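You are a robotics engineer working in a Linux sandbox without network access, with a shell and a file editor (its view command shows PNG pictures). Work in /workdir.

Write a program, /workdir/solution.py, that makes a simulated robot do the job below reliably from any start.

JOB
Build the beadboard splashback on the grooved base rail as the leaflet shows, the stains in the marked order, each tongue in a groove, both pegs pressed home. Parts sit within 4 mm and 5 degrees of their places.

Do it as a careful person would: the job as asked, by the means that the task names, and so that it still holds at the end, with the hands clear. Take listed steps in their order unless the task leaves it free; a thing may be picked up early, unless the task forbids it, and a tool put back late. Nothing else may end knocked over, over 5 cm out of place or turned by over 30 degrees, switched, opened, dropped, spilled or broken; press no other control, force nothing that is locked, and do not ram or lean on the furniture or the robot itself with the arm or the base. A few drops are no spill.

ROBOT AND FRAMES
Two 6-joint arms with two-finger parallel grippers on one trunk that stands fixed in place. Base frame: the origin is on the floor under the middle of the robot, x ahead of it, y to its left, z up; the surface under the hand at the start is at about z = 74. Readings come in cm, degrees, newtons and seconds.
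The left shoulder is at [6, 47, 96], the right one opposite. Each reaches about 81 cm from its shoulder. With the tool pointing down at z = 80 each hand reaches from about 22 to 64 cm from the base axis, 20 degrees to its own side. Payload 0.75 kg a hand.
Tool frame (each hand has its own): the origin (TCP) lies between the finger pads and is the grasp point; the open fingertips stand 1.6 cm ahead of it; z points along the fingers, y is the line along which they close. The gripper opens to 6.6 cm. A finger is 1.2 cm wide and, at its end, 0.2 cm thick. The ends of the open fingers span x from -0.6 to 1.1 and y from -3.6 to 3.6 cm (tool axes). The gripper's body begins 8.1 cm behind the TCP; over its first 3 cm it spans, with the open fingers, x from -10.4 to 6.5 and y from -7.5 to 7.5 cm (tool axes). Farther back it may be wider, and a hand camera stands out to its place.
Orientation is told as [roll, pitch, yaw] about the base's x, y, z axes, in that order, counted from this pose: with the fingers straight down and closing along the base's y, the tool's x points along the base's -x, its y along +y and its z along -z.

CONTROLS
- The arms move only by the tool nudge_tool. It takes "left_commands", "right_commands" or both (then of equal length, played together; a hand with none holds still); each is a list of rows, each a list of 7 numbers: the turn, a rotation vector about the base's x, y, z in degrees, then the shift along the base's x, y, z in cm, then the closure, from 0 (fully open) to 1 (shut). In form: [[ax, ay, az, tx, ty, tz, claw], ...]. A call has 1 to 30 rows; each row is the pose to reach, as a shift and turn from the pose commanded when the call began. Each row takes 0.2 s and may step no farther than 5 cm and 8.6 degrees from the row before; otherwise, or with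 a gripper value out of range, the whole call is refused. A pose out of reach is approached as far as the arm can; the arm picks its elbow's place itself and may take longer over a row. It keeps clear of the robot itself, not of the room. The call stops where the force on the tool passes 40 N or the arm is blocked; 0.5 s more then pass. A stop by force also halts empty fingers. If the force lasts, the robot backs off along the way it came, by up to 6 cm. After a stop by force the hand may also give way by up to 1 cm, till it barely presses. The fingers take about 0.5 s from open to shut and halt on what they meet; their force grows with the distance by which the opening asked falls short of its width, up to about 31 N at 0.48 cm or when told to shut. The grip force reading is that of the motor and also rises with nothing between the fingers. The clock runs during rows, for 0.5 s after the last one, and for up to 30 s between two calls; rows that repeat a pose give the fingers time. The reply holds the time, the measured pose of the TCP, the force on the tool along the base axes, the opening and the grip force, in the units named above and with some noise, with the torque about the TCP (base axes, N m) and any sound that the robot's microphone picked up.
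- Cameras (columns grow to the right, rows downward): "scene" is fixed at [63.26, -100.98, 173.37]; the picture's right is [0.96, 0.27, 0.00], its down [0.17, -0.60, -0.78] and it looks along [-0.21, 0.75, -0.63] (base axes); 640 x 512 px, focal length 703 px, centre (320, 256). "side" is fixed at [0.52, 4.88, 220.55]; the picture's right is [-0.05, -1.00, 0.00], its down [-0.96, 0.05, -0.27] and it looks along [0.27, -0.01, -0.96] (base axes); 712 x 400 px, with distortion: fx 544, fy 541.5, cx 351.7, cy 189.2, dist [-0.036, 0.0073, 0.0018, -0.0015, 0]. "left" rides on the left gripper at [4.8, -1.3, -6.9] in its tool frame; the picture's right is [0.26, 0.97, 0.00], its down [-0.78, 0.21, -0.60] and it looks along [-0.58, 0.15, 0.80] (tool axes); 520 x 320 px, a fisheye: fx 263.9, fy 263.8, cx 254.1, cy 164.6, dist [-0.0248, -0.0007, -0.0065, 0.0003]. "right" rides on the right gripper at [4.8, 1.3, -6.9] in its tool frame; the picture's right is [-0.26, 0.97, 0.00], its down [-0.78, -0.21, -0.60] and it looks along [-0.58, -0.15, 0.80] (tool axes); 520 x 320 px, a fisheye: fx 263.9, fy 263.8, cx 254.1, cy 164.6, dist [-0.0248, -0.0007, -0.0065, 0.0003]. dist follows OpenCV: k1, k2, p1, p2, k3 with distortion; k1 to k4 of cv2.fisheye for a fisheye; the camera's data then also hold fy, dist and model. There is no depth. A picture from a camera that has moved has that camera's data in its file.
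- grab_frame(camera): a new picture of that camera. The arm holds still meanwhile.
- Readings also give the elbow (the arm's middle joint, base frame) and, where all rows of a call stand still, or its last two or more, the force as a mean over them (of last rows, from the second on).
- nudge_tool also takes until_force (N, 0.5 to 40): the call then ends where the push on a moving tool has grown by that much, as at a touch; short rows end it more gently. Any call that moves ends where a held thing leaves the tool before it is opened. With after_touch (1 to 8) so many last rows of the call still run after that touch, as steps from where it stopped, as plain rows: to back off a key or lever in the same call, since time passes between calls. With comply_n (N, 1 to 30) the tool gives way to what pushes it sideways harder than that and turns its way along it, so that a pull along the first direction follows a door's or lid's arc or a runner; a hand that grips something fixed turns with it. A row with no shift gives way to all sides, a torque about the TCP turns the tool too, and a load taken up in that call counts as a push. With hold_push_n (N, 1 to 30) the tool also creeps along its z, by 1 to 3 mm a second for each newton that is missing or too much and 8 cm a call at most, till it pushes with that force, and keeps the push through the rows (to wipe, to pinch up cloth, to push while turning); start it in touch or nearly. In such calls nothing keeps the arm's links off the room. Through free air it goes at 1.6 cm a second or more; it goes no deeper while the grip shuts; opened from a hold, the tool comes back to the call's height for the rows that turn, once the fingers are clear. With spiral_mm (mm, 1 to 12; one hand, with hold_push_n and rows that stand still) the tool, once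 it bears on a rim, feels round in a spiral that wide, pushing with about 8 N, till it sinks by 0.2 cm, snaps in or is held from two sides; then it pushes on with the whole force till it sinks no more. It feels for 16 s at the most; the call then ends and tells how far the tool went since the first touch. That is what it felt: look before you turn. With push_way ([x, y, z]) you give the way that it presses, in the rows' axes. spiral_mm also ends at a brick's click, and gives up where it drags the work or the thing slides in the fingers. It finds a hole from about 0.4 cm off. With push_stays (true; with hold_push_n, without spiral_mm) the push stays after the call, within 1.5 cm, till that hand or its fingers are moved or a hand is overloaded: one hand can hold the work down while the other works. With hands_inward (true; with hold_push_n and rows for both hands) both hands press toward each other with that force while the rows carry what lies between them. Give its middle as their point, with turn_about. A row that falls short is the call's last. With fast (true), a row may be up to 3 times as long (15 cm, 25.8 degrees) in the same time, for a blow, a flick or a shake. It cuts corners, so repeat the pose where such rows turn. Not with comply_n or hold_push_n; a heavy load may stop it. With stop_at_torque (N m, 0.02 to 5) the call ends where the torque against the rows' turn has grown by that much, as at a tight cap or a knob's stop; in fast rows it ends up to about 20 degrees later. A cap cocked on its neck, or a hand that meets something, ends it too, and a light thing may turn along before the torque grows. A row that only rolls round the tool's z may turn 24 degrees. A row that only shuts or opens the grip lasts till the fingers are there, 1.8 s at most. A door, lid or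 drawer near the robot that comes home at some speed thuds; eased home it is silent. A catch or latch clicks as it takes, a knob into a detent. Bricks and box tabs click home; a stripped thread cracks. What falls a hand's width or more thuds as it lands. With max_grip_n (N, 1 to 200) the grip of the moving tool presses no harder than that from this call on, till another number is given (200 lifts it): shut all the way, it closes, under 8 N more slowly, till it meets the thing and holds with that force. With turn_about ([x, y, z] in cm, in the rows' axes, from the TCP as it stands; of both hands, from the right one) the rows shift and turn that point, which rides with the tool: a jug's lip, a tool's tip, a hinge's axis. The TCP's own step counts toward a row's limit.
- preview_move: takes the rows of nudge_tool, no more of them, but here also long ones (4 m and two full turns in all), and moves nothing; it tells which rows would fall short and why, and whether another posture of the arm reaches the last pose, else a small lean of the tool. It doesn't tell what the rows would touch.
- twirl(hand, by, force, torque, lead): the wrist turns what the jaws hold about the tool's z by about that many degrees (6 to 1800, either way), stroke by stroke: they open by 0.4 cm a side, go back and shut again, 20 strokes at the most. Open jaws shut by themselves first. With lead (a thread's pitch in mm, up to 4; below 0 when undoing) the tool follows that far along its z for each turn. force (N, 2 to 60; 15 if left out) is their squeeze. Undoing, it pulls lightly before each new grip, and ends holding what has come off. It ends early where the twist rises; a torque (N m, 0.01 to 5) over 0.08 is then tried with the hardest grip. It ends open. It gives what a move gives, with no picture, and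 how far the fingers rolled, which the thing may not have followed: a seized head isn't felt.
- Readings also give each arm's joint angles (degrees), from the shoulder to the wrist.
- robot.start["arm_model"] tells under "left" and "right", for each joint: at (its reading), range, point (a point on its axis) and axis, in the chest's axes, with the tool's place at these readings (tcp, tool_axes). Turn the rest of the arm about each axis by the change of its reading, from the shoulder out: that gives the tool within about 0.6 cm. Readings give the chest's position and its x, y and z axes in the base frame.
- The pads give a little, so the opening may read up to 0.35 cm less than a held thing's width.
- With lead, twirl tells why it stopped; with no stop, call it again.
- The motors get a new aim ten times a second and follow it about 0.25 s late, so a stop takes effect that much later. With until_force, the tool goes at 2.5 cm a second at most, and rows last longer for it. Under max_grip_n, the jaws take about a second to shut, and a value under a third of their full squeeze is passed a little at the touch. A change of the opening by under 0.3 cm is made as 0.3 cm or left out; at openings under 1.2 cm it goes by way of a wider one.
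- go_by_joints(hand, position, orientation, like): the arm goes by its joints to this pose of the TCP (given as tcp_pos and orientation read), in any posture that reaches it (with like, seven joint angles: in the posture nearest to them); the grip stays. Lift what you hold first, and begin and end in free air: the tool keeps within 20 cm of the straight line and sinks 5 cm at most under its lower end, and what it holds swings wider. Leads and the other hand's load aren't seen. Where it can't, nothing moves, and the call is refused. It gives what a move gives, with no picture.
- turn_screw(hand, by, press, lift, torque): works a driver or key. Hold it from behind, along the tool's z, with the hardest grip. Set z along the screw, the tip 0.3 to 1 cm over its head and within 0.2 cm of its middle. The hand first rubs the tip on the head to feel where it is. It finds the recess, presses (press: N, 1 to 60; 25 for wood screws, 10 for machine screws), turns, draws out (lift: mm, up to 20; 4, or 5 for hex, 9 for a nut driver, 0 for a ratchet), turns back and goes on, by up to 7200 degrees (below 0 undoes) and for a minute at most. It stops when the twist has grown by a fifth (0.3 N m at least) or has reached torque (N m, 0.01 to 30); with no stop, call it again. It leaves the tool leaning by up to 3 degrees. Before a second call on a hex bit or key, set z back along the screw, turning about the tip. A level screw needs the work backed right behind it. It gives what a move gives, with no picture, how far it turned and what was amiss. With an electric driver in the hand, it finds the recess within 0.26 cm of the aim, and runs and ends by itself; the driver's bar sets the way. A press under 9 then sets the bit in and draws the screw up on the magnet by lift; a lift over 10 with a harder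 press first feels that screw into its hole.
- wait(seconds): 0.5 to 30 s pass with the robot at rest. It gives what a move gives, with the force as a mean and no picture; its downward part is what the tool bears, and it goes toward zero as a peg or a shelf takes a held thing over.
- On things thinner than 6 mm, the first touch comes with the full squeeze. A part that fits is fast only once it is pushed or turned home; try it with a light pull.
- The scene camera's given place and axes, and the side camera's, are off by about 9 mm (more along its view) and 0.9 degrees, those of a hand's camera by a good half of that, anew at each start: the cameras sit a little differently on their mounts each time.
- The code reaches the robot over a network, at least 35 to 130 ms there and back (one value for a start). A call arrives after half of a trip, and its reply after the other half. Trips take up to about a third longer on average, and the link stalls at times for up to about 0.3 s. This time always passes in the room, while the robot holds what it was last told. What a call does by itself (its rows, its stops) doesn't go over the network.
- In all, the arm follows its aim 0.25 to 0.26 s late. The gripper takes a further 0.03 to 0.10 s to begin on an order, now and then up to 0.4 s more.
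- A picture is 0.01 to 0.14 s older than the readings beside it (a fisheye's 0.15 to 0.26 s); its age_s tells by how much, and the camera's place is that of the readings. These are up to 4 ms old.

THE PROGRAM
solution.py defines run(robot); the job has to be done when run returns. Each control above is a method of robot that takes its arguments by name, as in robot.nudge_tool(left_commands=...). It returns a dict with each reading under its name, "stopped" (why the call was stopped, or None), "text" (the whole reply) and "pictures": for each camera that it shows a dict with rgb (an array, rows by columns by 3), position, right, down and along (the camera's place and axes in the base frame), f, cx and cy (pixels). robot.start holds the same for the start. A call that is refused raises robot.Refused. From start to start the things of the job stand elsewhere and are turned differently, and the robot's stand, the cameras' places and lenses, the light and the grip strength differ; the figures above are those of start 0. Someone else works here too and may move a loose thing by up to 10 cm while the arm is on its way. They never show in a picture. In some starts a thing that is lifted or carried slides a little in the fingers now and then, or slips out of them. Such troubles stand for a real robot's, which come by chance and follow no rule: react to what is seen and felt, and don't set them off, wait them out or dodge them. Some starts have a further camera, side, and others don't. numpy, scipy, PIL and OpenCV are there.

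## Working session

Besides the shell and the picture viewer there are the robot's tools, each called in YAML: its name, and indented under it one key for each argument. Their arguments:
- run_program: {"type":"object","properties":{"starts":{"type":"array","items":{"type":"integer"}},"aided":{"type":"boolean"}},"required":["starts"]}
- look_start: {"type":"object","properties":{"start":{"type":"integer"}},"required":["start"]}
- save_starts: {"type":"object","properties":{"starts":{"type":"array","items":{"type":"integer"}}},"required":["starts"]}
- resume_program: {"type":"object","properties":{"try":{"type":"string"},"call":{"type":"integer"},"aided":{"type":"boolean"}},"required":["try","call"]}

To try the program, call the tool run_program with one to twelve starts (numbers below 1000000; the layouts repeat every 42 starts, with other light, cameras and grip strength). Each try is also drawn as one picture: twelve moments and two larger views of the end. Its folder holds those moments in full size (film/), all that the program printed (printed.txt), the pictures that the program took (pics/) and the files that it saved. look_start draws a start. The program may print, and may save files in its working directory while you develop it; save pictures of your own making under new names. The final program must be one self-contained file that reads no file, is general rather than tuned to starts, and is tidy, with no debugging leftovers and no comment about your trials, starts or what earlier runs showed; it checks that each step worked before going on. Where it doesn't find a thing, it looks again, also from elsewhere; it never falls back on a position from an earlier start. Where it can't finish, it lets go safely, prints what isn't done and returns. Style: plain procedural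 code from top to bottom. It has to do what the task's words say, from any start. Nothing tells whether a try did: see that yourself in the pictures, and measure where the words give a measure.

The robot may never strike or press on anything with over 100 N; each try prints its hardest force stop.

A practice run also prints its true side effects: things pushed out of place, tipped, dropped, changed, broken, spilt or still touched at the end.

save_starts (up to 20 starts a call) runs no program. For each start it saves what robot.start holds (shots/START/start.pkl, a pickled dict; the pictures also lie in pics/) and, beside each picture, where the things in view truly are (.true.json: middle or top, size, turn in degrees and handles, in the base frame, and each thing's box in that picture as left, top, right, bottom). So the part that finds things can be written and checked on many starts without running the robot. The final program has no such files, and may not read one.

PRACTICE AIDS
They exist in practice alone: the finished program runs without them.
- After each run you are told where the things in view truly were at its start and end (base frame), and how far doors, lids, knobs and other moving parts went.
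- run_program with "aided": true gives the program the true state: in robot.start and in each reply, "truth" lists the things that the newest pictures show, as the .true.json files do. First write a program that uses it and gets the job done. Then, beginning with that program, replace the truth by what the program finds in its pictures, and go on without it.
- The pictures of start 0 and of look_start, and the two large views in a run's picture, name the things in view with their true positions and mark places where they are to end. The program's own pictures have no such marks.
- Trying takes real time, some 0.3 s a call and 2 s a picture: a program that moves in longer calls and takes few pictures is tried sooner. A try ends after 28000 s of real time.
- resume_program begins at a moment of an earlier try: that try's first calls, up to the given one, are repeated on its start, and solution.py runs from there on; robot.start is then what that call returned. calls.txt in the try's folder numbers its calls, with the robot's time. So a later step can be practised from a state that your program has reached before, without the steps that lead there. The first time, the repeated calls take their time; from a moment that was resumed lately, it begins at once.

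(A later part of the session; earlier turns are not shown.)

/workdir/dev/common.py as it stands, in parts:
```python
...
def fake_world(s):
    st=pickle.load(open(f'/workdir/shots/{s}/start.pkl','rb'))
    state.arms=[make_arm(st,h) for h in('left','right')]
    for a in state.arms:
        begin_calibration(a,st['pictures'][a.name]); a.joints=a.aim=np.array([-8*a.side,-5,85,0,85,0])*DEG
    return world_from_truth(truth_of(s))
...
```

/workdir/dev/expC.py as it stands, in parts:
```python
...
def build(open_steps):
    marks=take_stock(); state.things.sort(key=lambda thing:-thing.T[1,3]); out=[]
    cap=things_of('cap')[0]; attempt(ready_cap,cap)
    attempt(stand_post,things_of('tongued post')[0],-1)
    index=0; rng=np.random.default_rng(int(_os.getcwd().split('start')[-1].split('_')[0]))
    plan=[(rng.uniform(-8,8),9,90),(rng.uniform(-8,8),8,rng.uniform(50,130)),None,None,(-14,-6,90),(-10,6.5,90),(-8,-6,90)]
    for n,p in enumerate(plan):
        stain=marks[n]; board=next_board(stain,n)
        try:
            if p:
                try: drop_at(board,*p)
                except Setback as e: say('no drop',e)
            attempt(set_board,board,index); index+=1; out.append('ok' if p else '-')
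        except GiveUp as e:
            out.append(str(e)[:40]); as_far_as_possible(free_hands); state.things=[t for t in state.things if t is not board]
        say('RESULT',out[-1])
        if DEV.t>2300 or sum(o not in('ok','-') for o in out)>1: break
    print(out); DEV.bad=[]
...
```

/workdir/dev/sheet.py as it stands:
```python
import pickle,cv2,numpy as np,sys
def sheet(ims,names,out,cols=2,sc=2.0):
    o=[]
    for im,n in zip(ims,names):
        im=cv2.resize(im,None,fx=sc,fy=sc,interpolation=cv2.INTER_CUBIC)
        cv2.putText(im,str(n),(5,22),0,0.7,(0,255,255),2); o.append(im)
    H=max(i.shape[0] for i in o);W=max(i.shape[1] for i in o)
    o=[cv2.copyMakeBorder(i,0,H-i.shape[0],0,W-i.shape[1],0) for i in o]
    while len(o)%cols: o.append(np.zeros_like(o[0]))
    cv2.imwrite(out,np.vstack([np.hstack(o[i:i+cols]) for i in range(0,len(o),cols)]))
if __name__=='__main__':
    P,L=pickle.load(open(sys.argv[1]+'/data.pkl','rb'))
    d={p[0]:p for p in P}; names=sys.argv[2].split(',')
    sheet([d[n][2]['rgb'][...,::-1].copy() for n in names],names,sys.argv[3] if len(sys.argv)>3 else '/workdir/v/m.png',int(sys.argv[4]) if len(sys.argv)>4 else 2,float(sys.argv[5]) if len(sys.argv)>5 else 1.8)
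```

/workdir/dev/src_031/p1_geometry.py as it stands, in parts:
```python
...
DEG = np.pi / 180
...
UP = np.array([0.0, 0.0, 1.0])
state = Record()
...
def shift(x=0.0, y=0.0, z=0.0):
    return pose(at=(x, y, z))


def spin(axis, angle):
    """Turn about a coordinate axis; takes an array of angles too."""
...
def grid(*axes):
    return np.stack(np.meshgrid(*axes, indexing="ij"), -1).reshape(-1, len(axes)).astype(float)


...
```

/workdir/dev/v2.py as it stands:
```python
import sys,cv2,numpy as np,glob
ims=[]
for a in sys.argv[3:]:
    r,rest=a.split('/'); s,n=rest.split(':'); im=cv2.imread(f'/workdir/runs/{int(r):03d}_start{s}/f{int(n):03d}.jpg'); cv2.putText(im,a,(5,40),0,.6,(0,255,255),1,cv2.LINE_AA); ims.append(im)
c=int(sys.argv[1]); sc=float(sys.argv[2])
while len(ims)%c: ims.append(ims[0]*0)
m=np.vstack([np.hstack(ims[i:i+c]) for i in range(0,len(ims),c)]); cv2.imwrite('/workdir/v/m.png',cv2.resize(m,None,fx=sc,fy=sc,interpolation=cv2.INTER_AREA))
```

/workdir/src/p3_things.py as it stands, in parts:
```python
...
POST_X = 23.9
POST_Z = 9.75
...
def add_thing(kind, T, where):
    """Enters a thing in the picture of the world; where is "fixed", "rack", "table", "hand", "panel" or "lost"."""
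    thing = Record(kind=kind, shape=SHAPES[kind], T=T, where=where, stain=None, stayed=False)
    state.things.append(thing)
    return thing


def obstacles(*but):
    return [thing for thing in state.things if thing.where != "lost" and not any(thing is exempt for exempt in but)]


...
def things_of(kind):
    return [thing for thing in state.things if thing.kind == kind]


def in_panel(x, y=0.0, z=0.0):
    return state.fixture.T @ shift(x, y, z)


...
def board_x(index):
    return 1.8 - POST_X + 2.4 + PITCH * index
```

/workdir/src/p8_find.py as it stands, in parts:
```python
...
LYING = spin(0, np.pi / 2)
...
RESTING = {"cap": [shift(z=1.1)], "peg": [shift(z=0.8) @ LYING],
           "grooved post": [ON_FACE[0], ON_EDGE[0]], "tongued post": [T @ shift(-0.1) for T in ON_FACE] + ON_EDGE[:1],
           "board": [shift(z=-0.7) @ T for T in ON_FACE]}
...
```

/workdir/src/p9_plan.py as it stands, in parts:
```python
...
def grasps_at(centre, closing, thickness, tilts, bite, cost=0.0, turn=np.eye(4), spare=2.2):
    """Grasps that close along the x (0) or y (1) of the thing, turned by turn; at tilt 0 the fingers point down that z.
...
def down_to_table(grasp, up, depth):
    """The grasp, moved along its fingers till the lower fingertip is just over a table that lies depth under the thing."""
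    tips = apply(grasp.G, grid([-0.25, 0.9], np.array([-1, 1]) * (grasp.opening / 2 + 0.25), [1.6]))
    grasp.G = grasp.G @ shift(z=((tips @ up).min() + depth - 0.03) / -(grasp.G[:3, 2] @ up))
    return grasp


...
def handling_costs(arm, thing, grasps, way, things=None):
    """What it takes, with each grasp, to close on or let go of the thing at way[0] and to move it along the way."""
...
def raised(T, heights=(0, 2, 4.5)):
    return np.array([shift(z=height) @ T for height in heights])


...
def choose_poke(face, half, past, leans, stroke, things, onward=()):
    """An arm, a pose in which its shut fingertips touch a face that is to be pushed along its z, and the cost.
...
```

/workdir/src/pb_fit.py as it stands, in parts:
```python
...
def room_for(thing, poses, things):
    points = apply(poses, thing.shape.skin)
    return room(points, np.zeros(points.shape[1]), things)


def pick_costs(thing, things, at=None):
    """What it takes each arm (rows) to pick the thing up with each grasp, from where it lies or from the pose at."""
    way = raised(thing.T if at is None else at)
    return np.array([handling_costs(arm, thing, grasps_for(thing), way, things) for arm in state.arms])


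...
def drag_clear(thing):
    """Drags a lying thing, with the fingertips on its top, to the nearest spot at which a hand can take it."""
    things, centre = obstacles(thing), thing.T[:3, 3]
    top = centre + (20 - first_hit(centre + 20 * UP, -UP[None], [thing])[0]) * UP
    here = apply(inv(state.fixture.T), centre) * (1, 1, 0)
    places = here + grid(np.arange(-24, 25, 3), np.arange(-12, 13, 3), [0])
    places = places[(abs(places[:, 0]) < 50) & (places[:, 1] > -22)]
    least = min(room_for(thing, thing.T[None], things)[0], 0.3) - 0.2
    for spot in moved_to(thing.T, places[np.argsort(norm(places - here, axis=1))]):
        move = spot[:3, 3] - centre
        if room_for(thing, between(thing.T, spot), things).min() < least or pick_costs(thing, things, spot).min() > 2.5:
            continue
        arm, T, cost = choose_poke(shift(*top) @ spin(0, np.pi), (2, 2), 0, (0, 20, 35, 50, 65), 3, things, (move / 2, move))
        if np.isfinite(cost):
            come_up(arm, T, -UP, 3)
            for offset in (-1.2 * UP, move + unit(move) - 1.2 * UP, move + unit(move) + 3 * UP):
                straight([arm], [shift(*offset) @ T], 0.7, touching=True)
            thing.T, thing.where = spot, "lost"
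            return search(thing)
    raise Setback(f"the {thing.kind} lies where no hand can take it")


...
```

run_program:
  starts: [20,33,12,21]
  aided: true

```text
start 20: the program ran to its end; ended at 799 s after 242 calls; force stops 0; side effects: none; picture: runs/032_start20/film.png
truly, at the start (base frame, cm): bare pine board middle [56.6, 43.1, 82.5], turned -90.0 degrees; honey pine board middle [39.8, -25.5, 82.5], turned -90.0 degrees; bare pine board middle [62.2, -25.5, 82.5], turned -90.0 degrees; honey pine board middle [39.8, 45.5, 82.5], turned -90.0 degrees; walnut pine board middle [51.0, 45.5, 82.5], turned -90.0 degrees; walnut pine board middle [56.6, -27.9, 82.5], turned -90.0 degrees; honey pine board middle [45.4, -27.9, 82.5], turned -90.0 degrees; bare pine board middle [45.4, 43.1, 82.5], turned -90.0 degrees; honey pine board middle [62.2, 45.5, 82.5], turned -90.0 degrees; bare pine board middle [51.0, -25.5, 82.5], turned -90.0 degrees; tongued post middle [38.4, 23.6, 75.3], turned -179.0 degrees; grooved post middle [37.7, -8.1, 75.3], turned -9.0 degrees; cap rail middle [45.1, 9.8, 75.1], turned 90.0 degrees; locking peg middle [33.9, 37.0, 74.8], turned 145.0 degrees; locking peg middle [51.3, 25.7, 74.8], turned 154.0 degrees
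truly, at the end (base frame, cm): bare pine board middle [56.6, 43.1, 82.5], turned -90.0 degrees; honey pine board middle [39.8, -25.5, 82.5], turned -90.0 degrees; bare pine board middle [62.2, -25.5, 82.5], turned -90.0 degrees; honey pine board middle [68.2, 9.6, 77.1], turned 122.0 degrees; walnut pine board middle [51.0, 45.5, 82.5], turned -90.0 degrees; walnut pine board middle [56.6, -27.9, 82.5], turned -90.0 degrees; honey pine board middle [45.4, -27.9, 82.5], turned -90.0 degrees; bare pine board middle [70.4, 14.0, 74.6], turned 7.0 degrees; honey pine board middle [62.2, 45.5, 82.5], turned -90.0 degrees; bare pine board middle [51.0, -25.5, 82.5], turned -90.0 degrees; tongued post middle [59.5, 32.7, 83.8], turned -89.0 degrees; grooved post middle [37.7, -8.1, 75.3], turned -9.0 degrees; cap rail middle [45.0, 9.9, 75.1], turned 90.0 degrees; locking peg middle [33.9, 37.0, 74.8], turned 145.0 degrees; locking peg middle [51.3, 25.7, 74.8], turned 154.0 degrees
['the board lies where no hand can take it', 'the board lies where no hand can take it']
The splashback is built.
[]

start 33: the program ran to its end; ended at 1064 s after 335 calls; force stops 0; side effects: none; picture: runs/032_start33/film.png
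truly, at the start (base frame, cm): bare pine board middle [51.6, 33.1, 82.5], turned -90.0 degrees; honey pine board middle [34.8, -35.5, 82.5], turned -90.0 degrees; bare pine board middle [57.2, -35.5, 82.5], turned -90.0 degrees; honey pine board middle [34.8, 35.5, 82.5], turned -90.0 degrees; walnut pine board middle [46.0, 35.5, 82.5], turned -90.0 degrees; walnut pine board middle [51.6, -37.9, 82.5], turned -90.0 degrees; honey pine board middle [40.4, -37.9, 82.5], turned -90.0 degrees; bare pine board middle [40.4, 33.1, 82.5], turned -90.0 degrees; honey pine board middle [57.2, 35.5, 82.5], turned -90.0 degrees; bare pine board middle [46.0, -35.5, 82.5], turned -90.0 degrees; tongued post middle [33.2, 15.5, 75.3], turned 180.0 degrees; grooved post middle [32.4, -21.3, 75.3], turned -1.0 degrees; cap rail middle [46.1, 1.9, 75.1], turned 95.0 degrees; locking peg middle [63.7, -12.4, 74.8], turned -107.0 degrees; locking peg middle [38.1, -27.8, 74.8], turned -130.0 degrees
truly, at the end (base frame, cm): bare pine board middle [51.6, 33.1, 82.5], turned -90.0 degrees; honey pine board middle [34.8, -35.5, 82.5], turned -90.0 degrees; bare pine board middle [57.2, -35.5, 82.5], turned -90.0 degrees; honey pine board middle [63.3, -3.8, 75.8], turned 24.0 degrees; walnut pine board middle [46.0, 35.5, 82.5], turned -90.0 degrees; walnut pine board middle [51.6, -37.9, 82.5], turned -90.0 degrees; honey pine board middle [40.4, -37.9, 82.5], turned -90.0 degrees; bare pine board middle [62.3, 0.7, 74.6], turned -159.0 degrees; honey pine board middle [57.2, 35.5, 82.5], turned -90.0 degrees; bare pine board middle [46.0, -35.5, 82.5], turned -90.0 degrees; tongued post middle [54.5, 22.7, 83.8], turned -89.0 degrees; grooved post middle [32.4, -21.3, 75.3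], turned -1.0 degrees; cap rail middle [39.4, 2.8, 75.1], turned 90.0 degrees; locking peg middle [63.7, -12.4, 74.8], turned -107.0 degrees; locking peg middle [38.1, -27.8, 74.8], turned -130.0 degrees
['the board lies where no hand can take it', 'the board is no longer where it was']
The splashback is built.
[]

start 12: the program ran to its end; ended at 770 s after 241 calls; force stops 0; side effects: none; picture: runs/032_start12/film.png
truly, at the start (base frame, cm): bare pine board middle [51.6, 43.1, 82.5], turned -90.0 degrees; honey pine board middle [34.8, -25.5, 82.5], turned -90.0 degrees; bare pine board middle [57.2, -25.5, 82.5], turned -90.0 degrees; honey pine board middle [34.8, 45.5, 82.5], turned -90.0 degrees; walnut pine board middle [46.0, 45.5, 82.5], turned -90.0 degrees; walnut pine board middle [51.6, -27.9, 82.5], turned -90.0 degrees; honey pine board middle [40.4, -27.9, 82.5], turned -90.0 degrees; bare pine board middle [40.4, 43.1, 82.5], turned -90.0 degrees; honey pine board middle [57.2, 45.5, 82.5], turned -90.0 degrees; bare pine board middle [46.0, -25.5, 82.5], turned -90.0 degrees; tongued post middle [31.1, 28.8, 75.3], turned 175.0 degrees; grooved post middle [33.5, -7.1, 75.3], turned 0.0 degrees; cap rail middle [41.0, 7.9, 75.1], turned -87.0 degrees; locking peg middle [48.3, 11.5, 74.8], turned 137.0 degrees; locking peg middle [28.9, -5.3, 74.8], turned 158.0 degrees
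truly, at the end (base frame, cm): bare pine board middle [51.6, 43.1, 82.5], turned -90.0 degrees; honey pine board middle [34.8, -25.5, 82.5], turned -90.0 degrees; bare pine board middle [57.2, -25.5, 82.5], turned -90.0 degrees; honey pine board middle [66.2, 0.5, 74.6], turned -43.0 degrees; walnut pine board middle [46.0, 45.5, 82.5], turned -90.0 degrees; walnut pine board middle [51.6, -27.9, 82.5], turned -90.0 degrees; honey pine board middle [40.4, -27.9, 82.5], turned -90.0 degrees; bare pine board middle [63.5, 14.3, 74.6], turned 172.0 degrees; honey pine board middle [57.2, 45.5, 82.5], turned -90.0 degrees; bare pine board middle [46.0, -25.5, 82.5], turned -90.0 degrees; tongued post middle [54.5, 32.7, 83.8], turned -90.0 degrees; grooved post middle [33.5, -7.1, 75.3], turned 0.0 degrees; cap rail middle [41.0, 7.9, 75.1], turned -87.0 degrees; locking peg middle [48.3, 11.5, 74.8], turned 137.0 degrees; locking peg middle [28.9, -5.3, 74.8], turned 158.0 degrees
['the board lies where no hand can take it', 'the board lies where no hand can take it']
The splashback is built.
[]

start 21: the program ran to its end; ended at 788 s after 245 calls; force stops 0; side effects: none; picture: runs/032_start21/film.png
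truly, at the start (base frame, cm): bare pine board middle [51.6, 23.1, 82.5], turned -90.0 degrees; honey pine board middle [34.8, -45.5, 82.5], turned -90.0 degrees; bare pine board middle [57.2, -45.5, 82.5], turned -90.0 degrees; honey pine board middle [34.8, 25.5, 82.5], turned -90.0 degrees; walnut pine board middle [46.0, 25.5, 82.5], turned -90.0 degrees; walnut pine board middle [51.6, -47.9, 82.5], turned -90.0 degrees; honey pine board middle [40.4, -47.9, 82.5], turned -90.0 degrees; bare pine board middle [40.4, 23.1, 82.5], turned -90.0 degrees; honey pine board middle [57.2, 25.5, 82.5], turned -90.0 degrees; bare pine board middle [46.0, -45.5, 82.5], turned -90.0 degrees; tongued post middle [35.6, 5.9, 75.3], turned 175.0 degrees; grooved post middle [31.7, -31.4, 75.3], turned 10.0 degrees; cap rail middle [43.9, -10.6, 75.1], turned -92.0 degrees; locking peg middle [37.5, -9.7, 74.8], turned 128.0 degrees; locking peg middle [62.5, -33.9, 74.8], turned 111.0 degrees
truly, at the end (base frame, cm): bare pine board middle [51.6, 23.1, 82.5], turned -90.0 degrees; honey pine board middle [34.8, -45.5, 82.5], turned -90.0 degrees; bare pine board middle [57.2, -45.5, 82.5], turned -90.0 degrees; honey pine board middle [63.0, -12.3, 75.8], turned 29.0 degrees; walnut pine board middle [46.0, 25.5, 82.5], turned -90.0 degrees; walnut pine board middle [51.6, -47.9, 82.5], turned -90.0 degrees; honey pine board middle [40.4, -47.9, 82.5], turned -90.0 degrees; bare pine board middle [61.6, -16.0, 74.6], turned -10.0 degrees; honey pine board middle [57.2, 25.5, 82.5], turned -90.0 degrees; bare pine board middle [46.0, -45.5, 82.5], turned -90.0 degrees; tongued post middle [54.5, 12.7, 83.8], turned -89.0 degrees; grooved post middle [31.7, -31.4,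 75.3], turned 10.0 degrees; cap rail middle [43.9, -10.6, 75.1], turned -92.0 degrees; locking peg middle [37.5, -9.7, 74.8], turned 128.0 degrees; locking peg middle [62.5, -33.9, 74.8], turned 111.0 degrees
['the board lies where no hand can take it', 'the board lies where no hand can take it']
The splashback is built.
[]
```

```bash
cd /workdir; for s in 20 33 12 21; do echo == $s; awk '/DROP/{f=1} f' runs/032_start$s/log.txt | grep -v "^\[.*\] fit\|saved\|groove" | head -9 | cut -c1-130; done; cat > dev/t61.py <<'E'
exec(open('/workdir/dev/common.py').read())
s=int(sys.argv[1]); print(fake_world(s)); state.things=[t for t in state.things if t.where in('fixed','rack')]
b=things_of('board')[0]; b.where='table'
for yaw in (90,60,30,0):
  print('yaw',yaw)
  for y in (14,11,8,5.5):
    row=''
    for x in range(-36,37,3):
        b.T=in_panel(x,y)@spin(2,yaw*DEG)@RESTING['board'][0]
        if room_for(b,b.T[None],obstacles(b))[0]<0: row+='  # '; continue
        c=pick_costs(b,obstacles(b)).min(); top=b.T[:3,3]+.6*UP
        pc=choose_poke(shift(*top)@spin(0,np.pi),(2,2),0,(0,20,35,50,65),3,obstacles(b))[2] if yaw==90 else np.inf
        row+=(f'{min(c,9):3.0f}' if np.isfinite(c) else '  .')+('p' if np.isfinite(pc) else ' ')
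    print(f'{y:4.1f}',row,flush=True)
E
(python3 dev/t61.py 33 > /tmp/a.txt &  python3 dev/t61.py 20 > /tmp/b.txt; wait); cat /tmp/a.txt /tmp/b.txt
```

```text
== 20
[312s c114] DROP board/bare@[-3.5  8.8  9.1]
[330s c120]   truth (array([-4.47, 11.44,  0.6 ]), 7.0, 90)
[330s c120] > recover
[330s c120] > search board/bare@[-3.5  8.8  9.1]
[347s c127] find board/bare@[-5.  10.8  0.5] True [0. 1. 0.] [32]
[375s c133] > set_board board/bare@[-5.  10.7  0.5] 0
[375s c133] > drag_clear board/bare@[-5.  10.7  0.5]
[375s c133]   !! drag_clear Setback the board lies where no hand can take it ['drag_clear:2190']
[375s c133] > recover
== 33
[250s c98] DROP board/bare@[-1.  9.  9.]
[262s c103]   truth (array([-2.22,  5.3 ,  0.6 ]), -159.0, 90)
[262s c103] > recover
[262s c103] > search board/bare@[-1.  9.  9.]
[276s c109] find board/bare@[-1.8  7.8  0.6] True [ 0. -1.  0.] [31]
[313s c117] > set_board board/bare@[-1.7  7.8  0.6] 0
[313s c117] > drag_clear board/bare@[-1.7  7.8  0.6]
[313s c117]   !! drag_clear Setback the board lies where no hand can take it ['drag_clear:2190']
[313s c117] > recover
== 12
[227s c94] DROP board/bare@[-3.9  8.9  8.9]
[236s c98]   truth (array([-5.44,  9.06,  0.6 ]), 172.0, 90)
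[236s c98] > recover
[236s c98] > search board/bare@[-3.9  8.9  8.9]
[253s c105] find board/bare@[-5.3  9.   0.6] True [-0. -1. -0.] [51]
[284s c111] > set_board board/bare@[-5.2  9.   0.6] 0
[284s c111] > drag_clear board/bare@[-5.2  9.   0.6]
[284s c111]   !! drag_clear Setback the board lies where no hand can take it ['drag_clear:2190']
[284s c111] > recover
== 21
[233s c93] DROP board/bare@[4.5 8.8 9.1]
[241s c97]   truth (array([4.71, 6.78, 0.6 ]), -10.0, 90)
[241s c97] > recover
[241s c97] > search board/bare@[4.5 8.8 9.1]
[255s c104] find board/bare@[5.  7.1 0.6] True [ 0.  1. -0.] [52]
[293s c111] > set_board board/bare@[5.1 7.1 0.6] 0
[293s c111] > drag_clear board/bare@[5.1 7.1 0.6]
[293s c111]   !! drag_clear Setback the board lies where no hand can take it ['drag_clear:2190']
[293s c111] > recover
(5, 0)
yaw 90
14.0   .p  .p  .p  .p  .p  .p  .p  .p  .p  .   .   .   .   .   .   .p  .p  .p  .p  .p  .p  .p  .p  .p  .p
11.0   .p  .p  .p  .p  .p  .p  .p  .p  .p  .p  .   .   .   .   .   .p  .p  .p  .p  .p  .p  .p  .p  .p  .p
 8.0   .p  .p  .p  3p  .p  .p  .p  .p  .p  .p  .   .   .   .   .p  .p  .p  .p  .p  3p  .p  3p  .p  .p  .p
 5.5   #   #   #   #   #   .p  .p  .p  .p  .p  .   .   .   .   .p  .p  .p  .p  .p  .p  #   #   #   #   # 
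yaw 60
14.0   .   .   .   .   .   .   .   .   .   .   .   .   .   .   .   .   .   .   .   .   .   .   .   .   3 
11.0   .   .   .   .   .   .   .   .   .   .   .   .   .   .   .   .   3   3   3   3   .   .   .   .   . 
 8.0   #   #   #   #   #   #   #   #   #   #   #   #   #   #   #   #   #   #   #   3   #   #   #   #   # 
 5.5   #   #   #   #   #   #   #   #   #   #   #   #   #   #   #   #   #   #   #   #   #   #   #   #   # 
yaw 30
14.0   .   .   3   3   .   .   .   .   .   .   .   .   .   .   .   .   .   3   3   3   .   .   .   3   . 
11.0   #   #   .   3   .   .   .   .   .   .   .   .   .   .   .   .   .   .   3   3   2   #   #   #   # 
 8.0   #   #   #   #   #   #   #   #   #   #   #   #   #   #   #   #   #   #   #   #   #   #   #   #   # 
 5.5   #   #   #   #   #   #   #   #   #   #   #   #   #   #   #   #   #   #   #   #   #   #   #   #   # 
yaw 0
14.0   .   2   3   3   3   3   4   .   .   .   .   .   .   .   .   .   .   .   3   3   .   3   3   .   . 
11.0   #   #   #   .   3   3   .   .   .   .   .   .   .   .   .   .   .   .   3   3   3   .   #   #   # 
 8.0   #   #   #   #   #   #   #   #   #   #   #   #   #   #   #   #   #   #   #   #   #   #   #   #   # 
 5.5   #   #   #   #   #   #   #   #   #   #   #   #   #   #   #   #   #   #   #   #   #   #   #   #   # 
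(10, 10)
yaw 90
14.0   .p  .p  .p  .p  .p  .p  .p  .p  .p  .   .   .   .   .   .   .   .   .   .   .   .   .   .   .   .p
11.0   .   .p  .p  .p  .p  .p  .p  .p  .p  .   .   .   .   .   .   .   .   .   .   .   .   .   .   .   .p
 8.0   .   .p  .p  .p  .p  .p  .p  .p  .p  .p  .p  .   .   .   .   .   .   .   .   .p  .p  .p  .   .   . 
 5.5   #   #   #   #   #   .p  .p  .p  .p  .p  .   .   .   .   .   .   .   .   .   .   #   #   #   #   # 
yaw 60
14.0   .   .   .   .   .   .   .   .   .   .   .   .   .   .   .   .   .   .   .   .   .   .   .   .   . 
11.0   .   .   .   .   .   .   .   .   .   .   .   .   .   .   .   .   .   .   .   .   .   .   .   .   . 
 8.0   #   #   #   #   #   #   #   #   #   #   #   #   #   #   #   #   #   #   #   .   #   #   #   #   # 
 5.5   #   #   #   #   #   #   #   #   #   #   #   #   #   #   #   #   #   #   #   #   #   #   #   #   # 
yaw 30
14.0   .   .   3   .   .   .   .   .   .   .   .   .   .   .   .   .   .   .   .   .   .   .   .   .   . 
11.0   #   #   .   .   .   .   .   .   .   .   .   .   .   .   .   .   .   .   .   .   .   #   #   #   # 
 8.0   #   #   #   #   #   #   #   #   #   #   #   #   #   #   #   #   #   #   #   #   #   #   #   #   # 
 5.5   #   #   #   #   #   #   #   #   #   #   #   #   #   #   #   #   #   #   #   #   #   #   #   #   # 
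yaw 0
14.0   .   .   .   .   3   4   .   .   .   .   .   .   .   .   .   .   .   .   .   .   .   .   .   .   . 
11.0   #   #   #   .   3   .   .   .   .   .   .   .   .   .   .   .   .   .   .   .   .   .   #   #   # 
 8.0   #   #   #   #   #   #   #   #   #   #   #   #   #   #   #   #   #   #   #   #   #   #   #   #   # 
 5.5   #   #   #   #   #   #   #   #   #   #   #   #   #   #   #   #   #   #   #   #   #   #   #   #   # 
```

```bash
cd /workdir; cat > dev/t61.py <<'E'
exec(open('/workdir/dev/common.py').read())
s=int(sys.argv[1]); print(fake_world(s)); state.things=[t for t in state.things if t.where in('fixed','rack')]
bs=things_of('board')
for i,k in enumerate((0,3,4,7,8)): bs[k].T=in_panel(board_x(i),0,10.6); bs[k].where='panel'
add_thing('tongued post',in_panel(-POST_X,0,POST_Z),'panel')
b=bs[1]; b.where='table'
for yaw in (90,60,30,0,-45):
  print('yaw',yaw)
  for y in (-5,-8,-11,-14,-18,-22):
    row=''
    for x in range(-48,49,4):
        b.T=in_panel(x,y)@spin(2,yaw*DEG)@RESTING['board'][0]
        if room_for(b,b.T[None],obstacles(b))[0]<0: row+='  # '; continue
        c=pick_costs(b,obstacles(b)).min(); top=b.T[:3,3]+.6*UP
        pc=choose_poke(shift(*top)@spin(0,np.pi),(2,2),0,(0,20,35,50,65),3,obstacles(b))[2] if np.isinf(c) else np.inf
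        row+=(f'{min(c,9):3.0f}' if np.isfinite(c) else '  .')+('p' if np.isfinite(pc) else ' ')
    if row.count('#')<20: print(f'{y:5.1f}',row,flush=True)
E
(python3 dev/t61.py 33 > /tmp/a.txt &  python3 dev/t61.py 20 > /tmp/b.txt; wait); cat /tmp/a.txt /tmp/b.txt
```

```text
(5, 0)
yaw 90
 -5.0   2   #   #   #   #   #   #   .p  .p  .p  .p  .p  .p  .p  .p  .p  .p  .p  #   #   #   #   #   #   # 
 -8.0   2   #   #   #   #   #   #   .p  .p  .p  .p  4   2   2   2   2   2   2   #   #   #   #   #   #   # 
-11.0   2   #   #   #   #   #   #   2   2   2   2   2   2   2   2   2   2   2   #   #   #   #   #   #   # 
-14.0   2   #   #   #   #   #   #   2   2   2   2   2   2   2   2   2   2   2   #   #   #   #   #   #   # 
yaw 60
-11.0   #   #   #   #   #   #   #   2   2   2   2   2   2   2   2   2   2   2   #   #   #   #   #   #   # 
-14.0   #   #   #   #   #   #   #   2   2   2   #   #   2   2   2   2   2   2   #   #   #   #   #   #   # 
-18.0   #   #   #   #   #   #   #   2   2   #   #   #   #   #   2   2   2   2   #   #   #   #   #   #   # 
-22.0   2   2   #   #   #   #   #   2   2   2   #   #   #   #   #   #   2   2   2   #   #   #   #   #   # 
yaw 30
-11.0   2   #   #   #   #   #   2   2   2   2   2   2   2   2   2   2   2   2   2   #   #   #   #   #   2 
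-14.0   2   #   #   #   #   #   2   2   2   2   #   #   #   2   2   2   2   2   2   #   #   #   #   #   2 
-18.0   2   #   #   #   #   #   2   2   2   2   #   #   #   #   2   2   2   2   2   #   #   #   #   #   2 
-22.0   2   2   #   #   #   #   2   2   2   2   2   #   #   #   #   2   2   2   2   2   #   #   #   #   2 
yaw 0
-11.0   2   .p  #   #   #   .p  2   2   2   2   2   2   2   2   2   2   2   2   2   .p  #   #   #   .p  2 
-14.0   2   .p  #   #   #   .p  2   2   2   2   2   #   #   #   2   2   2   2   2   .p  #   #   #   .p  2 
-18.0   2   .p  #   #   #   .p  2   2   2   2   2   #   #   #   2   2   2   2   2   .p  #   #   #   .p  2 
-22.0   2   2   #   #   #   2   2   2   2   2   2   #   #   #   2   2   2   2   2   2   #   #   #   2   2 
yaw -45
-11.0   2   #   #   #   #   #   #   2   2   2   2   2   2   2   2   2   2   2   #   #   #   #   #   #   2 
-14.0   2   #   #   #   #   #   #   2   2   2   2   2   #   #   #   2   2   2   #   #   #   #   #   #   2 
-18.0   2   #   #   #   #   #   2   2   2   2   2   #   #   #   #   2   2   2   #   #   #   #   #   #   2 
-22.0   2   #   #   #   #   #   2   2   2   2   #   #   #   #   2   2   2   2   #   #   #   #   #   2   2 
(10, 10)
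yaw 90
 -5.0   2   #   #   #   #   #   #   .p  .p  .p  .p  .p  .p  .p  .p  .p  .p  .p  #   #   #   #   #   #   # 
 -8.0   2   #   #   #   #   #   #   .p  .p  .p  .p  .p  .p  .p  3   3   2   2   #   #   #   #   #   #   # 
-11.0   2   #   #   #   #   #   #   2   2   2   2   2   2   2   2   2   2   2   #   #   #   #   #   #   # 
-14.0   2   #   #   #   #   #   #   2   2   2   2   2   2   2   2   2   2   2   #   #   #   #   #   #   # 
yaw 60
-11.0   #   #   #   #   #   #   #   2   2   2   2   2   2   3   2   2   2   2   #   #   #   #   #   #   # 
-14.0   #   #   #   #   #   #   #   2   2   2   #   #   2   2   2   2   2   2   #   #   #   #   #   #   # 
-18.0   #   #   #   #   #   #   #   2   2   #   #   #   #   #   2   2   2   2   #   #   #   #   #   #   # 
-22.0   2   2   #   #   #   #   #   2   2   2   #   #   #   #   #   #   2   2   2   #   #   #   #   #   # 
yaw 30
-11.0   2   #   #   #   #   #   2   2   2   2   2   2   2   3   2   2   2   2   2   #   #   #   #   #   2 
-14.0   2   #   #   #   #   #   2   2   2   2   #   #   #   2   2   2   2   2   2   #   #   #   #   #   2 
-18.0   2   #   #   #   #   #   2   2   2   2   #   #   #   #   2   2   2   2   2   #   #   #   #   #   2 
-22.0   2   2   #   #   #   #   2   2   2   2   2   #   #   #   #   2   2   2   2   2   #   #   #   #   2 
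yaw 0
-11.0   2   .p  #   #   #   .p  2   2   2   2   2   2   2   2   2   2   2   2   2   .p  #   #   #   .p  2 
-14.0   2   .p  #   #   #   .p  2   2   2   2   2   #   #   #   2   2   2   2   2   .p  #   #   #   .p  2 
-18.0   2   .p  #   #   #   .p  2   2   2   2   2   #   #   #   2   2   2   2   2   .p  #   #   #   .p  2 
-22.0   2   2   #   #   #   2   2   2   2   2   2   #   #   #   2   2   2   2   2   2   #   #   #   2   2 
yaw -45
-11.0   2   #   #   #   #   #   #   2   2   2   2   2   2   2   2   3   2   2   #   #   #   #   #   #   2 
-14.0   2   #   #   #   #   #   #   2   2   2   2   2   #   #   #   2   2   2   #   #   #   #   #   #   2 
-18.0   2   #   #   #   #   #   2   2   2   2   2   #   #   #   #   2   2   2   #   #   #   #   #   #   2 
-22.0   2   #   #   #   #   #   2   2   2   2   #   #   #   #   2   2   2   2   #   #   #   #   #   2   2 
```

```bash
cd /workdir; cat > dev/t62.py <<'E'
exec(open('/workdir/dev/common.py').read())
s=int(sys.argv[1]); print(fake_world(s)); state.things=[t for t in state.things if t.where in('fixed','rack')]
b=things_of('board')[0]; b.where='table'
def flat(askews,rolls,tilts):
    out=[]
    for face,z,askew,roll in grid((0,np.pi),(-5,0,5),askews,rolls):
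        turn=spin(2,face)@inv(LYING)@spin(2,askew*DEG)@spin(1,roll*DEG)
        up=(spin(2,face)[:3,:3]@[0,1,0])
        out+=[down_to_table(g,up,0.6) for g in grasps_at((0,0,z),0,4.8,tilts,0.5,1.5+.03*abs(askew)+.01*roll**2,turn,1.2+abs(askew)/35)]
    return out
for name,G in (('askew',flat((-20,0,20),(0,),(-60,-45,-30,30,45,60))),('both',flat((-20,0,20),(-8,0,8),(-60,-45,-30,30,45,60)))):
 print(name,len(G))
 for yaw in (90,45,0):
  print('yaw',yaw)
  for y in (14,11,8,5.5):
    row=''
    for x in range(-28,29,4):
        b.T=in_panel(x,y)@spin(2,yaw*DEG)@RESTING['board'][0]
        if room_for(b,b.T[None],obstacles(b))[0]<0: row+='  #'; continue
        c=min(handling_costs(a,b,G,raised(b.T)).min() for a in state.arms)
        row+=(f'{min(c,9):3.0f}' if np.isfinite(c) else '  .')
    if row.count('#')<12: print(f'{y:4.1f}',row,flush=True)
E
(python3 dev/t62.py 33 > /tmp/a.txt &  python3 dev/t62.py 20 > /tmp/b.txt; wait); paste /tmp/a.txt /tmp/b.txt
```

```text
(5, 0)	(10, 10)
askew 216	askew 216
yaw 90	yaw 90
14.0   .  .  .  .  .  .  .  .  .  .  .  .  .  .  5	14.0   .  .  .  .  .  .  .  .  .  .  .  .  .  .  .
11.0   .  .  .  5  .  .  .  .  .  .  .  .  .  5  .	11.0   .  .  .  .  .  .  .  .  .  .  .  .  .  .  .
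 8.0   .  .  .  .  .  .  .  .  .  .  .  .  .  .  .	 8.0   .  .  .  .  .  .  .  .  .  .  .  .  .  .  .
 5.5   #  #  .  .  .  .  .  .  .  .  .  .  .  #  #	 5.5   #  #  .  .  .  .  .  .  .  .  .  .  .  #  #
yaw 45	yaw 45
14.0   5  .  .  .  .  .  .  .  .  .  5  5  4  5  .	14.0   .  .  .  .  .  .  .  .  .  .  .  .  .  .  .
11.0   5  5  .  .  .  .  .  .  .  .  5  4  4  4  #	11.0   5  6  .  .  .  .  .  .  .  .  .  .  .  .  #
yaw 0	yaw 0
14.0   5  4  5  .  .  .  .  .  .  .  .  .  4  4  .	14.0   .  5  .  .  .  .  .  .  .  .  .  .  .  .  .
11.0   4  5  .  .  .  .  .  .  .  .  .  .  .  4  4	11.0   .  .  .  .  .  .  .  .  .  .  .  .  .  .  .
both 648	both 648
yaw 90	yaw 90
14.0   6  6  6  .  .  .  .  .  .  .  .  7  6  .  5	14.0   .  .  .  .  .  .  .  .  .  .  .  .  .  .  .
11.0   .  5  5  5  5  .  .  .  .  5  5  5  5  5  5	11.0   .  .  .  .  .  .  .  .  .  .  .  .  .  .  .
 8.0   .  .  .  .  .  .  .  .  .  .  .  .  .  .  .	 8.0   .  .  .  .  .  .  .  .  .  .  .  .  .  .  .
 5.5   #  #  .  .  .  .  .  .  .  .  .  .  .  #  #	 5.5   #  #  .  .  .  .  .  .  .  .  .  .  .  #  #
yaw 45	yaw 45
14.0   5  5  .  .  .  .  .  .  .  6  5  5  4  5  6	14.0   5  .  .  .  .  .  .  .  .  .  .  .  .  .  .
11.0   4  5  5  .  .  .  .  .  .  .  5  4  4  4  #	11.0   4  5  5  .  .  .  .  .  .  .  .  .  .  .  #
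yaw 0	yaw 0
14.0   5  4  5  .  .  .  .  .  .  .  .  5  4  4  6	14.0   5  5  .  .  .  .  .  .  .  .  .  .  .  .  .
11.0   4  5  5  5  .  .  .  .  .  .  .  5  5  4  4	11.0   .  .  6  5  .  .  .  .  .  .  .  .  .  .  .
```

```bash
cd /workdir; sed -i 's/pick_costs(thing, things, spot).min() > 2.5/pick_costs(thing, things, spot).min() > 3/' src/pb_fit.py; python3 - <<'E'
s=open('/workdir/dev/expC.py').read()
a=s.index('    plan=['); b=s.index('\n',a)
s=s[:a]+"    plan=[None,(rng.uniform(-14,8),-5.5,90),(rng.uniform(-14,0),-6,90),(rng.uniform(-14,10),-7,rng.uniform(60,120)),(rng.uniform(-14,0),-7,90)]"+s[b:]
s=s.replace("DEV.t>2300","DEV.t>1500")
open('/workdir/dev/expC.py','w').write(s)
E
dev/mk.sh dev/full.py dev/expC.py
```

```text
(no output)
```

run_program:
  starts: [0,13,35]
  aided: true

```text
start 0: the program ran to its end; ended at 1979 s after 643 calls; force stops 1, the hardest at 40 N; side effects: none; picture: runs/033_start0/film.png
truly, at the start (base frame, cm): bare pine board middle [46.6, 33.1, 82.5], turned -90.0 degrees; honey pine board middle [29.8, -35.5, 82.5], turned -90.0 degrees; bare pine board middle [52.2, -35.5, 82.5], turned -90.0 degrees; honey pine board middle [29.8, 35.5, 82.5], turned -90.0 degrees; walnut pine board middle [41.0, 35.5, 82.5], turned -90.0 degrees; walnut pine board middle [46.6, -37.9, 82.5], turned -90.0 degrees; honey pine board middle [35.4, -37.9, 82.5], turned -90.0 degrees; bare pine board middle [35.4, 33.1, 82.5], turned -90.0 degrees; honey pine board middle [52.2, 35.5, 82.5], turned -90.0 degrees; bare pine board middle [41.0, -35.5, 82.5], turned -90.0 degrees; tongued post middle [29.9, 18.7, 75.3], turned 170.0 degrees; grooved post middle [29.2, -17.0, 75.3], turned -4.0 degrees; cap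 rail middle [37.5, -1.0, 75.1], turned -90.0 degrees; locking peg middle [45.2, 6.7, 74.8], turned -68.0 degrees; locking peg middle [43.6, -13.2, 74.8], turned 171.0 degrees; leaflet middle [74.0, -3.1, 87.3], turned -110.0 degrees
truly, at the end (base frame, cm): bare pine board middle [40.2, 10.9, 77.9], turned 62.0 degrees; honey pine board middle [43.4, 14.8, 78.0], turned 169.0 degrees; bare pine board middle [52.2, -35.5, 82.5], turned -90.0 degrees; honey pine board middle [49.5, 14.3, 84.6], turned -90.0 degrees; walnut pine board middle [41.0, 35.5, 82.5], turned -90.0 degrees; walnut pine board middle [46.6, -37.9, 82.5], turned -90.0 degrees; honey pine board middle [35.4, -37.9, 82.5], turned -90.0 degrees; bare pine board middle [49.5, 18.7, 84.6], turned -90.0 degrees; honey pine board middle [52.2, 35.5, 82.5], turned -90.0 degrees; bare pine board middle [41.0, -35.5, 82.5], turned -90.0 degrees; tongued post middle [49.5, 22.7, 83.8], turned -90.0 degrees; grooved post middle [29.2, -17.0, 75.3], turned -4.0 degrees; cap rail middle [34.1, -0.9, 75.1], turned -90.0 degrees; locking peg middle [45.3, 7.3, 74.6], turned 140.0 degrees; locking peg middle [43.6, -13.2, 74.8], turned 171.0 degrees
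['-', 'ok', 'the fingers missed the board', 'the board is nowhere to be seen']
The splashback is built.
[]

start 13: the program ran to its end; ended at 1234 s after 407 calls; force stops 0; side effects: none; picture: runs/033_start13/film.png
truly, at the start (base frame, cm): bare pine board middle [51.6, 38.1, 82.5], turned -90.0 degrees; honey pine board middle [34.8, -30.5, 82.5], turned -90.0 degrees; bare pine board middle [57.2, -30.5, 82.5], turned -90.0 degrees; honey pine board middle [34.8, 40.5, 82.5], turned -90.0 degrees; walnut pine board middle [46.0, 40.5, 82.5], turned -90.0 degrees; walnut pine board middle [51.6, -32.9, 82.5], turned -90.0 degrees; honey pine board middle [40.4, -32.9, 82.5], turned -90.0 degrees; bare pine board middle [40.4, 38.1, 82.5], turned -90.0 degrees; honey pine board middle [57.2, 40.5, 82.5], turned -90.0 degrees; bare pine board middle [46.0, -30.5, 82.5], turned -90.0 degrees; tongued post middle [31.0, 19.3, 75.3], turned 179.0 degrees; grooved post middle [32.4, -14.2, 75.3], turned -2.0 degrees; cap rail middle [43.3, 2.8, 75.1], turned -98.0 degrees; locking peg middle [51.2, -5.1, 74.8], turned 89.0 degrees; locking peg middle [31.1, -26.7, 74.8], turned 23.0 degrees
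truly, at the end (base frame, cm): bare pine board middle [48.0, 6.9, 74.6], turned -4.0 degrees; honey pine board middle [34.8, -30.5, 82.5], turned -90.0 degrees; bare pine board middle [57.2, -30.5, 82.5], turned -90.0 degrees; honey pine board middle [54.5, 18.6, 84.6], turned 90.0 degrees; walnut pine board middle [46.0, 40.5, 82.5], turned -90.0 degrees; walnut pine board middle [51.6, -32.9, 82.5], turned -90.0 degrees; honey pine board middle [40.4, -32.9, 82.5], turned -90.0 degrees; bare pine board middle [54.5, 23.7, 84.6], turned -90.0 degrees; honey pine board middle [57.2, 40.5, 82.5], turned -90.0 degrees; bare pine board middle [46.0, -30.5, 82.5], turned -90.0 degrees; tongued post middle [54.5, 27.7, 83.8], turned -90.0 degrees; grooved post middle [32.4, -14.2, 75.3], turned -2.0 degrees; cap rail middle [41.6, 7.3, 75.1], turned -93.0 degrees; locking peg middle [51.3, -4.5, 74.8], turned 0.0 degrees; locking peg middle [31.1, -26.7, 74.8], turned 23.0 degrees
['-', 'a board does not go onto the tongue', 'the board lies where no hand can take it']
The splashback is built.
[]

start 35: the program ran to its end; ended at 1611 s after 503 calls; force stops 0; side effects: none; picture: runs/033_start35/film.png
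truly, at the start (base frame, cm): bare pine board middle [51.6, 38.1, 82.5], turned -90.0 degrees; honey pine board middle [34.8, -30.5, 82.5], turned -90.0 degrees; bare pine board middle [57.2, -30.5, 82.5], turned -90.0 degrees; honey pine board middle [34.8, 40.5, 82.5], turned -90.0 degrees; walnut pine board middle [46.0, 40.5, 82.5], turned -90.0 degrees; walnut pine board middle [51.6, -32.9, 82.5], turned -90.0 degrees; honey pine board middle [40.4, -32.9, 82.5], turned -90.0 degrees; bare pine board middle [40.4, 38.1, 82.5], turned -90.0 degrees; honey pine board middle [57.2, 40.5, 82.5], turned -90.0 degrees; bare pine board middle [46.0, -30.5, 82.5], turned -90.0 degrees; tongued post middle [31.3, 24.0, 75.3], turned -175.0 degrees; grooved post middle [34.1, -10.8, 75.3], turned -2.0 degrees; cap rail middle [40.8, 7.5, 75.1], turned -89.0 degrees; locking peg middle [46.9, 13.7, 74.8], turned 114.0 degrees; locking peg middle [30.7, -23.3, 74.8], turned 107.0 degrees
truly, at the end (base frame, cm): bare pine board middle [54.5, 19.3, 84.6], turned -90.0 degrees; honey pine board middle [54.5, 14.9, 84.6], turned -89.0 degrees; bare pine board middle [57.2, -30.5, 82.5], turned -90.0 degrees; honey pine board middle [47.2, -3.7, 74.6], turned 176.0 degrees; walnut pine board middle [48.2, 25.7, 74.8], turned 6.0 degrees; walnut pine board middle [51.6, -32.9, 82.5], turned -90.0 degrees; honey pine board middle [40.4, -32.9, 82.5], turned -90.0 degrees; bare pine board middle [54.5, 23.7, 84.6], turned -90.0 degrees; honey pine board middle [57.2, 40.5, 82.5], turned -90.0 degrees; bare pine board middle [46.0, -30.5, 82.5], turned -90.0 degrees; tongued post middle [54.5, 27.8, 83.8], turned -90.0 degrees; grooved post middle [34.0, -10.9, 75.3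], turned -2.0 degrees; cap rail middle [39.4, 6.0, 75.1], turned -89.0 degrees; locking peg middle [42.8, 14.0, 74.8], turned 142.0 degrees; locking peg middle [30.7, -23.3, 74.8], turned 107.0 degrees
['-', 'the board lies where no hand can take it', 'ok', 'ok', 'the peg is no longer where it was']
The splashback is built.
[]
```

```bash
cd /workdir; for s in 13 35 0; do echo == $s; awk '/DROP/{f=1} f' runs/033_start$s/log.txt | grep "DROP\|truth\|find\|!!\|drag\|RESULT\|STOP\|groove \|GONE\|lay_down" | sed 's/ c[0-9]*\]/]/; s/\[.[a-z_]*:[0-9]*.*//' | cut -c1-100 | awk '{k=$2 $3 $4; c[k]++; if(c[k]<=3 || $2=="DROP"|| $2=="truth"||$2=="RESULT") print}' | head -42; done
```

```text
== 13
[326s] DROP board/honey@[ 5.  -5.4  5. ]
[341s]   truth (array([ 2.43, -7.71,  0.6 ]), 169.0, 90)
[355s] find board/honey@[ 4.7 -6.2  0.7] True [ 0.23  0.97 -0.  ] [37]
[355s] > settle_groove board/honey@[ 4.7 -6.2  0.7]
[372s]   !! settle_groove Setback the board is no longer where it was 
[387s] find board/honey@[ 4.7 -6.2  0.6] True [ 0.  1. -0.] [40]
[387s] > settle_groove board/honey@[ 4.7 -6.2  0.6]
[405s] groove 1.0 -0.3992666 43
[412s] groove -1.0 -0.2352519 46
[421s] > drag_clear board/honey@[ 4.7 -6.2  0.6]
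[464s] find board/honey@[22.6 -9.1  0.6] True [ 0.17  0.98 -0.  ] [47]
[464s] > settle_groove board/honey@[22.6 -9.1  0.6]
[486s] groove -1.0 0.34022856 50
[622s] groove 1 -0.77817345 85
[647s] groove 1 -0.9378303 88
[672s] groove 1 -0.94177115 91
[672s]   !! set_board Setback a board does not go onto the tongue 
[710s] groove 1 -0.98843336 94
[738s] groove 1 -0.89392376 97
[765s] groove 1 -0.9032488 100
[765s]   !! set_board Setback a board does not go onto the tongue 
[800s] groove 1 -0.99958193 103
[827s] groove 1 -1.1094935 106
[855s] groove 1 -0.97930074 109
[855s]   !! set_board Setback a board does not go onto the tongue 
[889s] groove 1 -1.0786325 112
[916s] groove 1 -1.0063674 115
[944s] groove 1 -0.9574008 118
[944s] RESULT a board does not go onto the tongue
[971s] DROP board/bare@[-1.9 -6.1  5. ]
[986s]   truth (array([-5.26, -8.11,  0.6 ]), -4.0, 90)
[1002s] find board/bare@[-2.8 -6.5  0.6] True [ 0. -1. -0.] [120]
[1002s] > settle_groove board/bare@[-2.8 -6.5  0.6]
[1023s] groove -1.0 0.24055028 122
[1028s] > drag_clear board/bare@[-2.8 -6.5  0.6]
[1028s]   !! drag_clear Setback the board lies where no hand can take it 
[1045s] find board/bare@[-2.8 -6.5  0.6] True [0. 1. 0.] [123]
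[1045s] > settle_groove board/bare@[-2.8 -6.5  0.6]
[1066s] groove -1.0 -0.006973982 126
[1075s] groove 1.0 -0.44143438 129
[1085s] > drag_clear board/bare@[-2.8 -6.5  0.6]
[1085s]   !! drag_clear Setback the board lies where no hand can take it 
== 35
[338s] DROP board/honey@[-6.5 -5.5  5. ]
[352s]   truth (array([-6.63, -8.82,  1.1 ]), -176.0, 89)
[367s] find board/honey@[-8.1 -5.4  1.1] True [0.13 0.99 0.02] [35]
[367s] > settle_groove board/honey@[-8.1 -5.4  1.1]
[386s] groove 1.0 -0.64049625 37
[390s] groove -1.0 -0.04270196 39
[394s] > drag_clear board/honey@[-8.1 -5.4  1.1]
[394s]   !! drag_clear Setback the board lies where no hand can take it 
[413s] find board/honey@[-8.1 -5.4  1.1] True [0.13 0.99 0.02] [40]
[413s] > settle_groove board/honey@[-8.1 -5.4  1.1]
[434s] groove 1.0 -0.631915 42
[437s] groove -1.0 -0.052208185 44
[442s] > drag_clear board/honey@[-8.1 -5.4  1.1]
[442s]   !! drag_clear Setback the board lies where no hand can take it 
[460s] find board/honey@[-8.1 -5.4  1.1] True [0.14 0.99 0.02] [45]
[460s] > settle_groove board/honey@[-8.1 -5.4  1.1]
[481s] groove 1.0 -0.6278486 47
[484s] groove -1.0 -0.04603815 49
[489s] > drag_clear board/honey@[-8.1 -5.4  1.1]
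[489s]   !! drag_clear Setback the board lies where no hand can take it 
[529s] groove 1.0 -0.6204723 52
[532s] groove -1.0 -0.04977107 54
[574s] groove 1.0 -0.6344559 57
[578s] groove -1.0 -0.048271656 59
[582s] > drag_clear board/honey@[-8.  -5.4  1.2]
[582s] RESULT the board lies where no hand can take it
[614s] DROP board/bare@[-7.7 -6.   9. ]
[629s]   truth (array([-6.54, -9.62,  2.4 ]), 12.0, 88)
[645s] find board/bare@[-7.7 -6.   9. ] False [-0.   -0.9   0.43] [61]
[708s] find board/bare@[-8.  -6.3  2.4] True [-0.06  1.   -0.04] [62]
[708s] > settle_groove board/bare@[-8.  -6.3  2.4]
[743s] groove -1.0 0.7984364 65
[874s] RESULT ok
[928s] DROP board/honey@[ 8.5 -7.   9. ]
[943s]   truth (array([ 12.14, -15.8 ,   2.8 ]), 58.0, 87)
[960s] find board/honey@[ 10.7 -12.3   2.8] True [-0.03 -1.    0.05] [80]
[960s] > settle_groove board/honey@[ 10.7 -12.3   2.8]
[980s] groove -1.0 0.62772775 83
[1090s] RESULT ok
[1118s] DROP board/walnut@[-12.5  -7.1   5.3]
[1133s]   truth (array([-14.24,  -9.99,   2.3 ]), 11.0, 90)
[1147s] find board/walnut@[-15.6  -6.7   2.2] True [0.15 0.99 0.  ] [96]
== 0
[276s] DROP board/honey@[-0.1 -5.5  4.9]
[292s]   truth (array([-2.99, -6.34,  1.  ]), -180.0, 90)
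[310s] find board/honey@[-0.1 -5.5  4.9] False [0.   0.9  0.43] [32]
[381s] find board/honey@[-0.1 -5.5  4.9] False [0.   0.9  0.43] [33]
[381s]   !! search Setback the board is nowhere to be seen 
[425s] find board/honey@[-0.1 -5.5  4.9] False [0.   0.9  0.43] [34]
[496s]   !! search Setback the board is nowhere to be seen 
[544s] find board/honey@[-1.9 -6.6  1.1] True [-0.21 -0.98 -0.  ] [36]
[544s] > settle_groove board/honey@[-1.9 -6.6  1.1]
[564s] groove 1.0 0.0 38
[570s]   !! settle_groove Setback the board is no longer where it was 
[586s] find board/honey@[-1.9 -6.6  1.1] False [-0.2  -0.98 -0.  ] [41]
[659s] find board/honey@[-1.9 -6.6  1.1] False [-0.2  -0.98 -0.  ] [42]
[659s]   !! search Setback the board is nowhere to be seen 
[702s] > settle_groove board/honey@[-1.9 -6.6  1. ]
[724s] groove 1.0 0.0 45
[730s] groove -1.0 0.40809286 48
[737s] > lay_down cap@[ -0.  -12.    1.1] . .
[882s] RESULT ok
[916s] DROP board/bare@[-10.5  -6.    4.9]
[931s]   truth (array([-12.89,  -7.81,   0.6 ]), -8.0, 90)
[947s] find board/bare@[-11.8  -8.2   0.6] True [ 0. -1. -0.] [64]
[947s] > settle_groove board/bare@[-11.8  -8.2   0.6]
[969s] groove -1.0 0.12804961 67
[979s] groove 1.0 -0.40175247 69
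[1107s] groove 1 -0.5703994 87
[1132s] groove 1 -0.6945846 90
[1157s] groove 1 -0.4955268 93
[1157s]   !! set_board Setback a board does not go onto the tongue 
[1190s] groove 1 -0.55074906 96
[1214s] groove 1 -0.65019894 99
[1240s] groove 1 -0.6950934 102
[1240s]   !! set_board Setback a board does not go onto the tongue 
[1278s] groove 1 -0.46838307 105
[1303s] STOP stopped in row 13 (right hand): the force on the tool passed its limit at 4 [[42.0, 60.
[1321s] groove 1 -0.15957975 109
[1363s] groove 1 -0.05317235 113
[1363s]   !! set_board Setback a board does not go onto the tongue 
[1402s] groove 1 -0.02210021 117
[1443s] groove 1 0.31216657 121
[1468s]   !! pick_up Setback the fingers missed the board 
[1468s] RESULT the fingers missed the board
```

```bash
cd /workdir; python3 dev/v2.py 3 0.85 33/13:85 33/13:50 33/13:43 33/13:46 33/0:87 33/0:67 33/0:69 33/0:32 33/0:36
```

```text
(no output)
```

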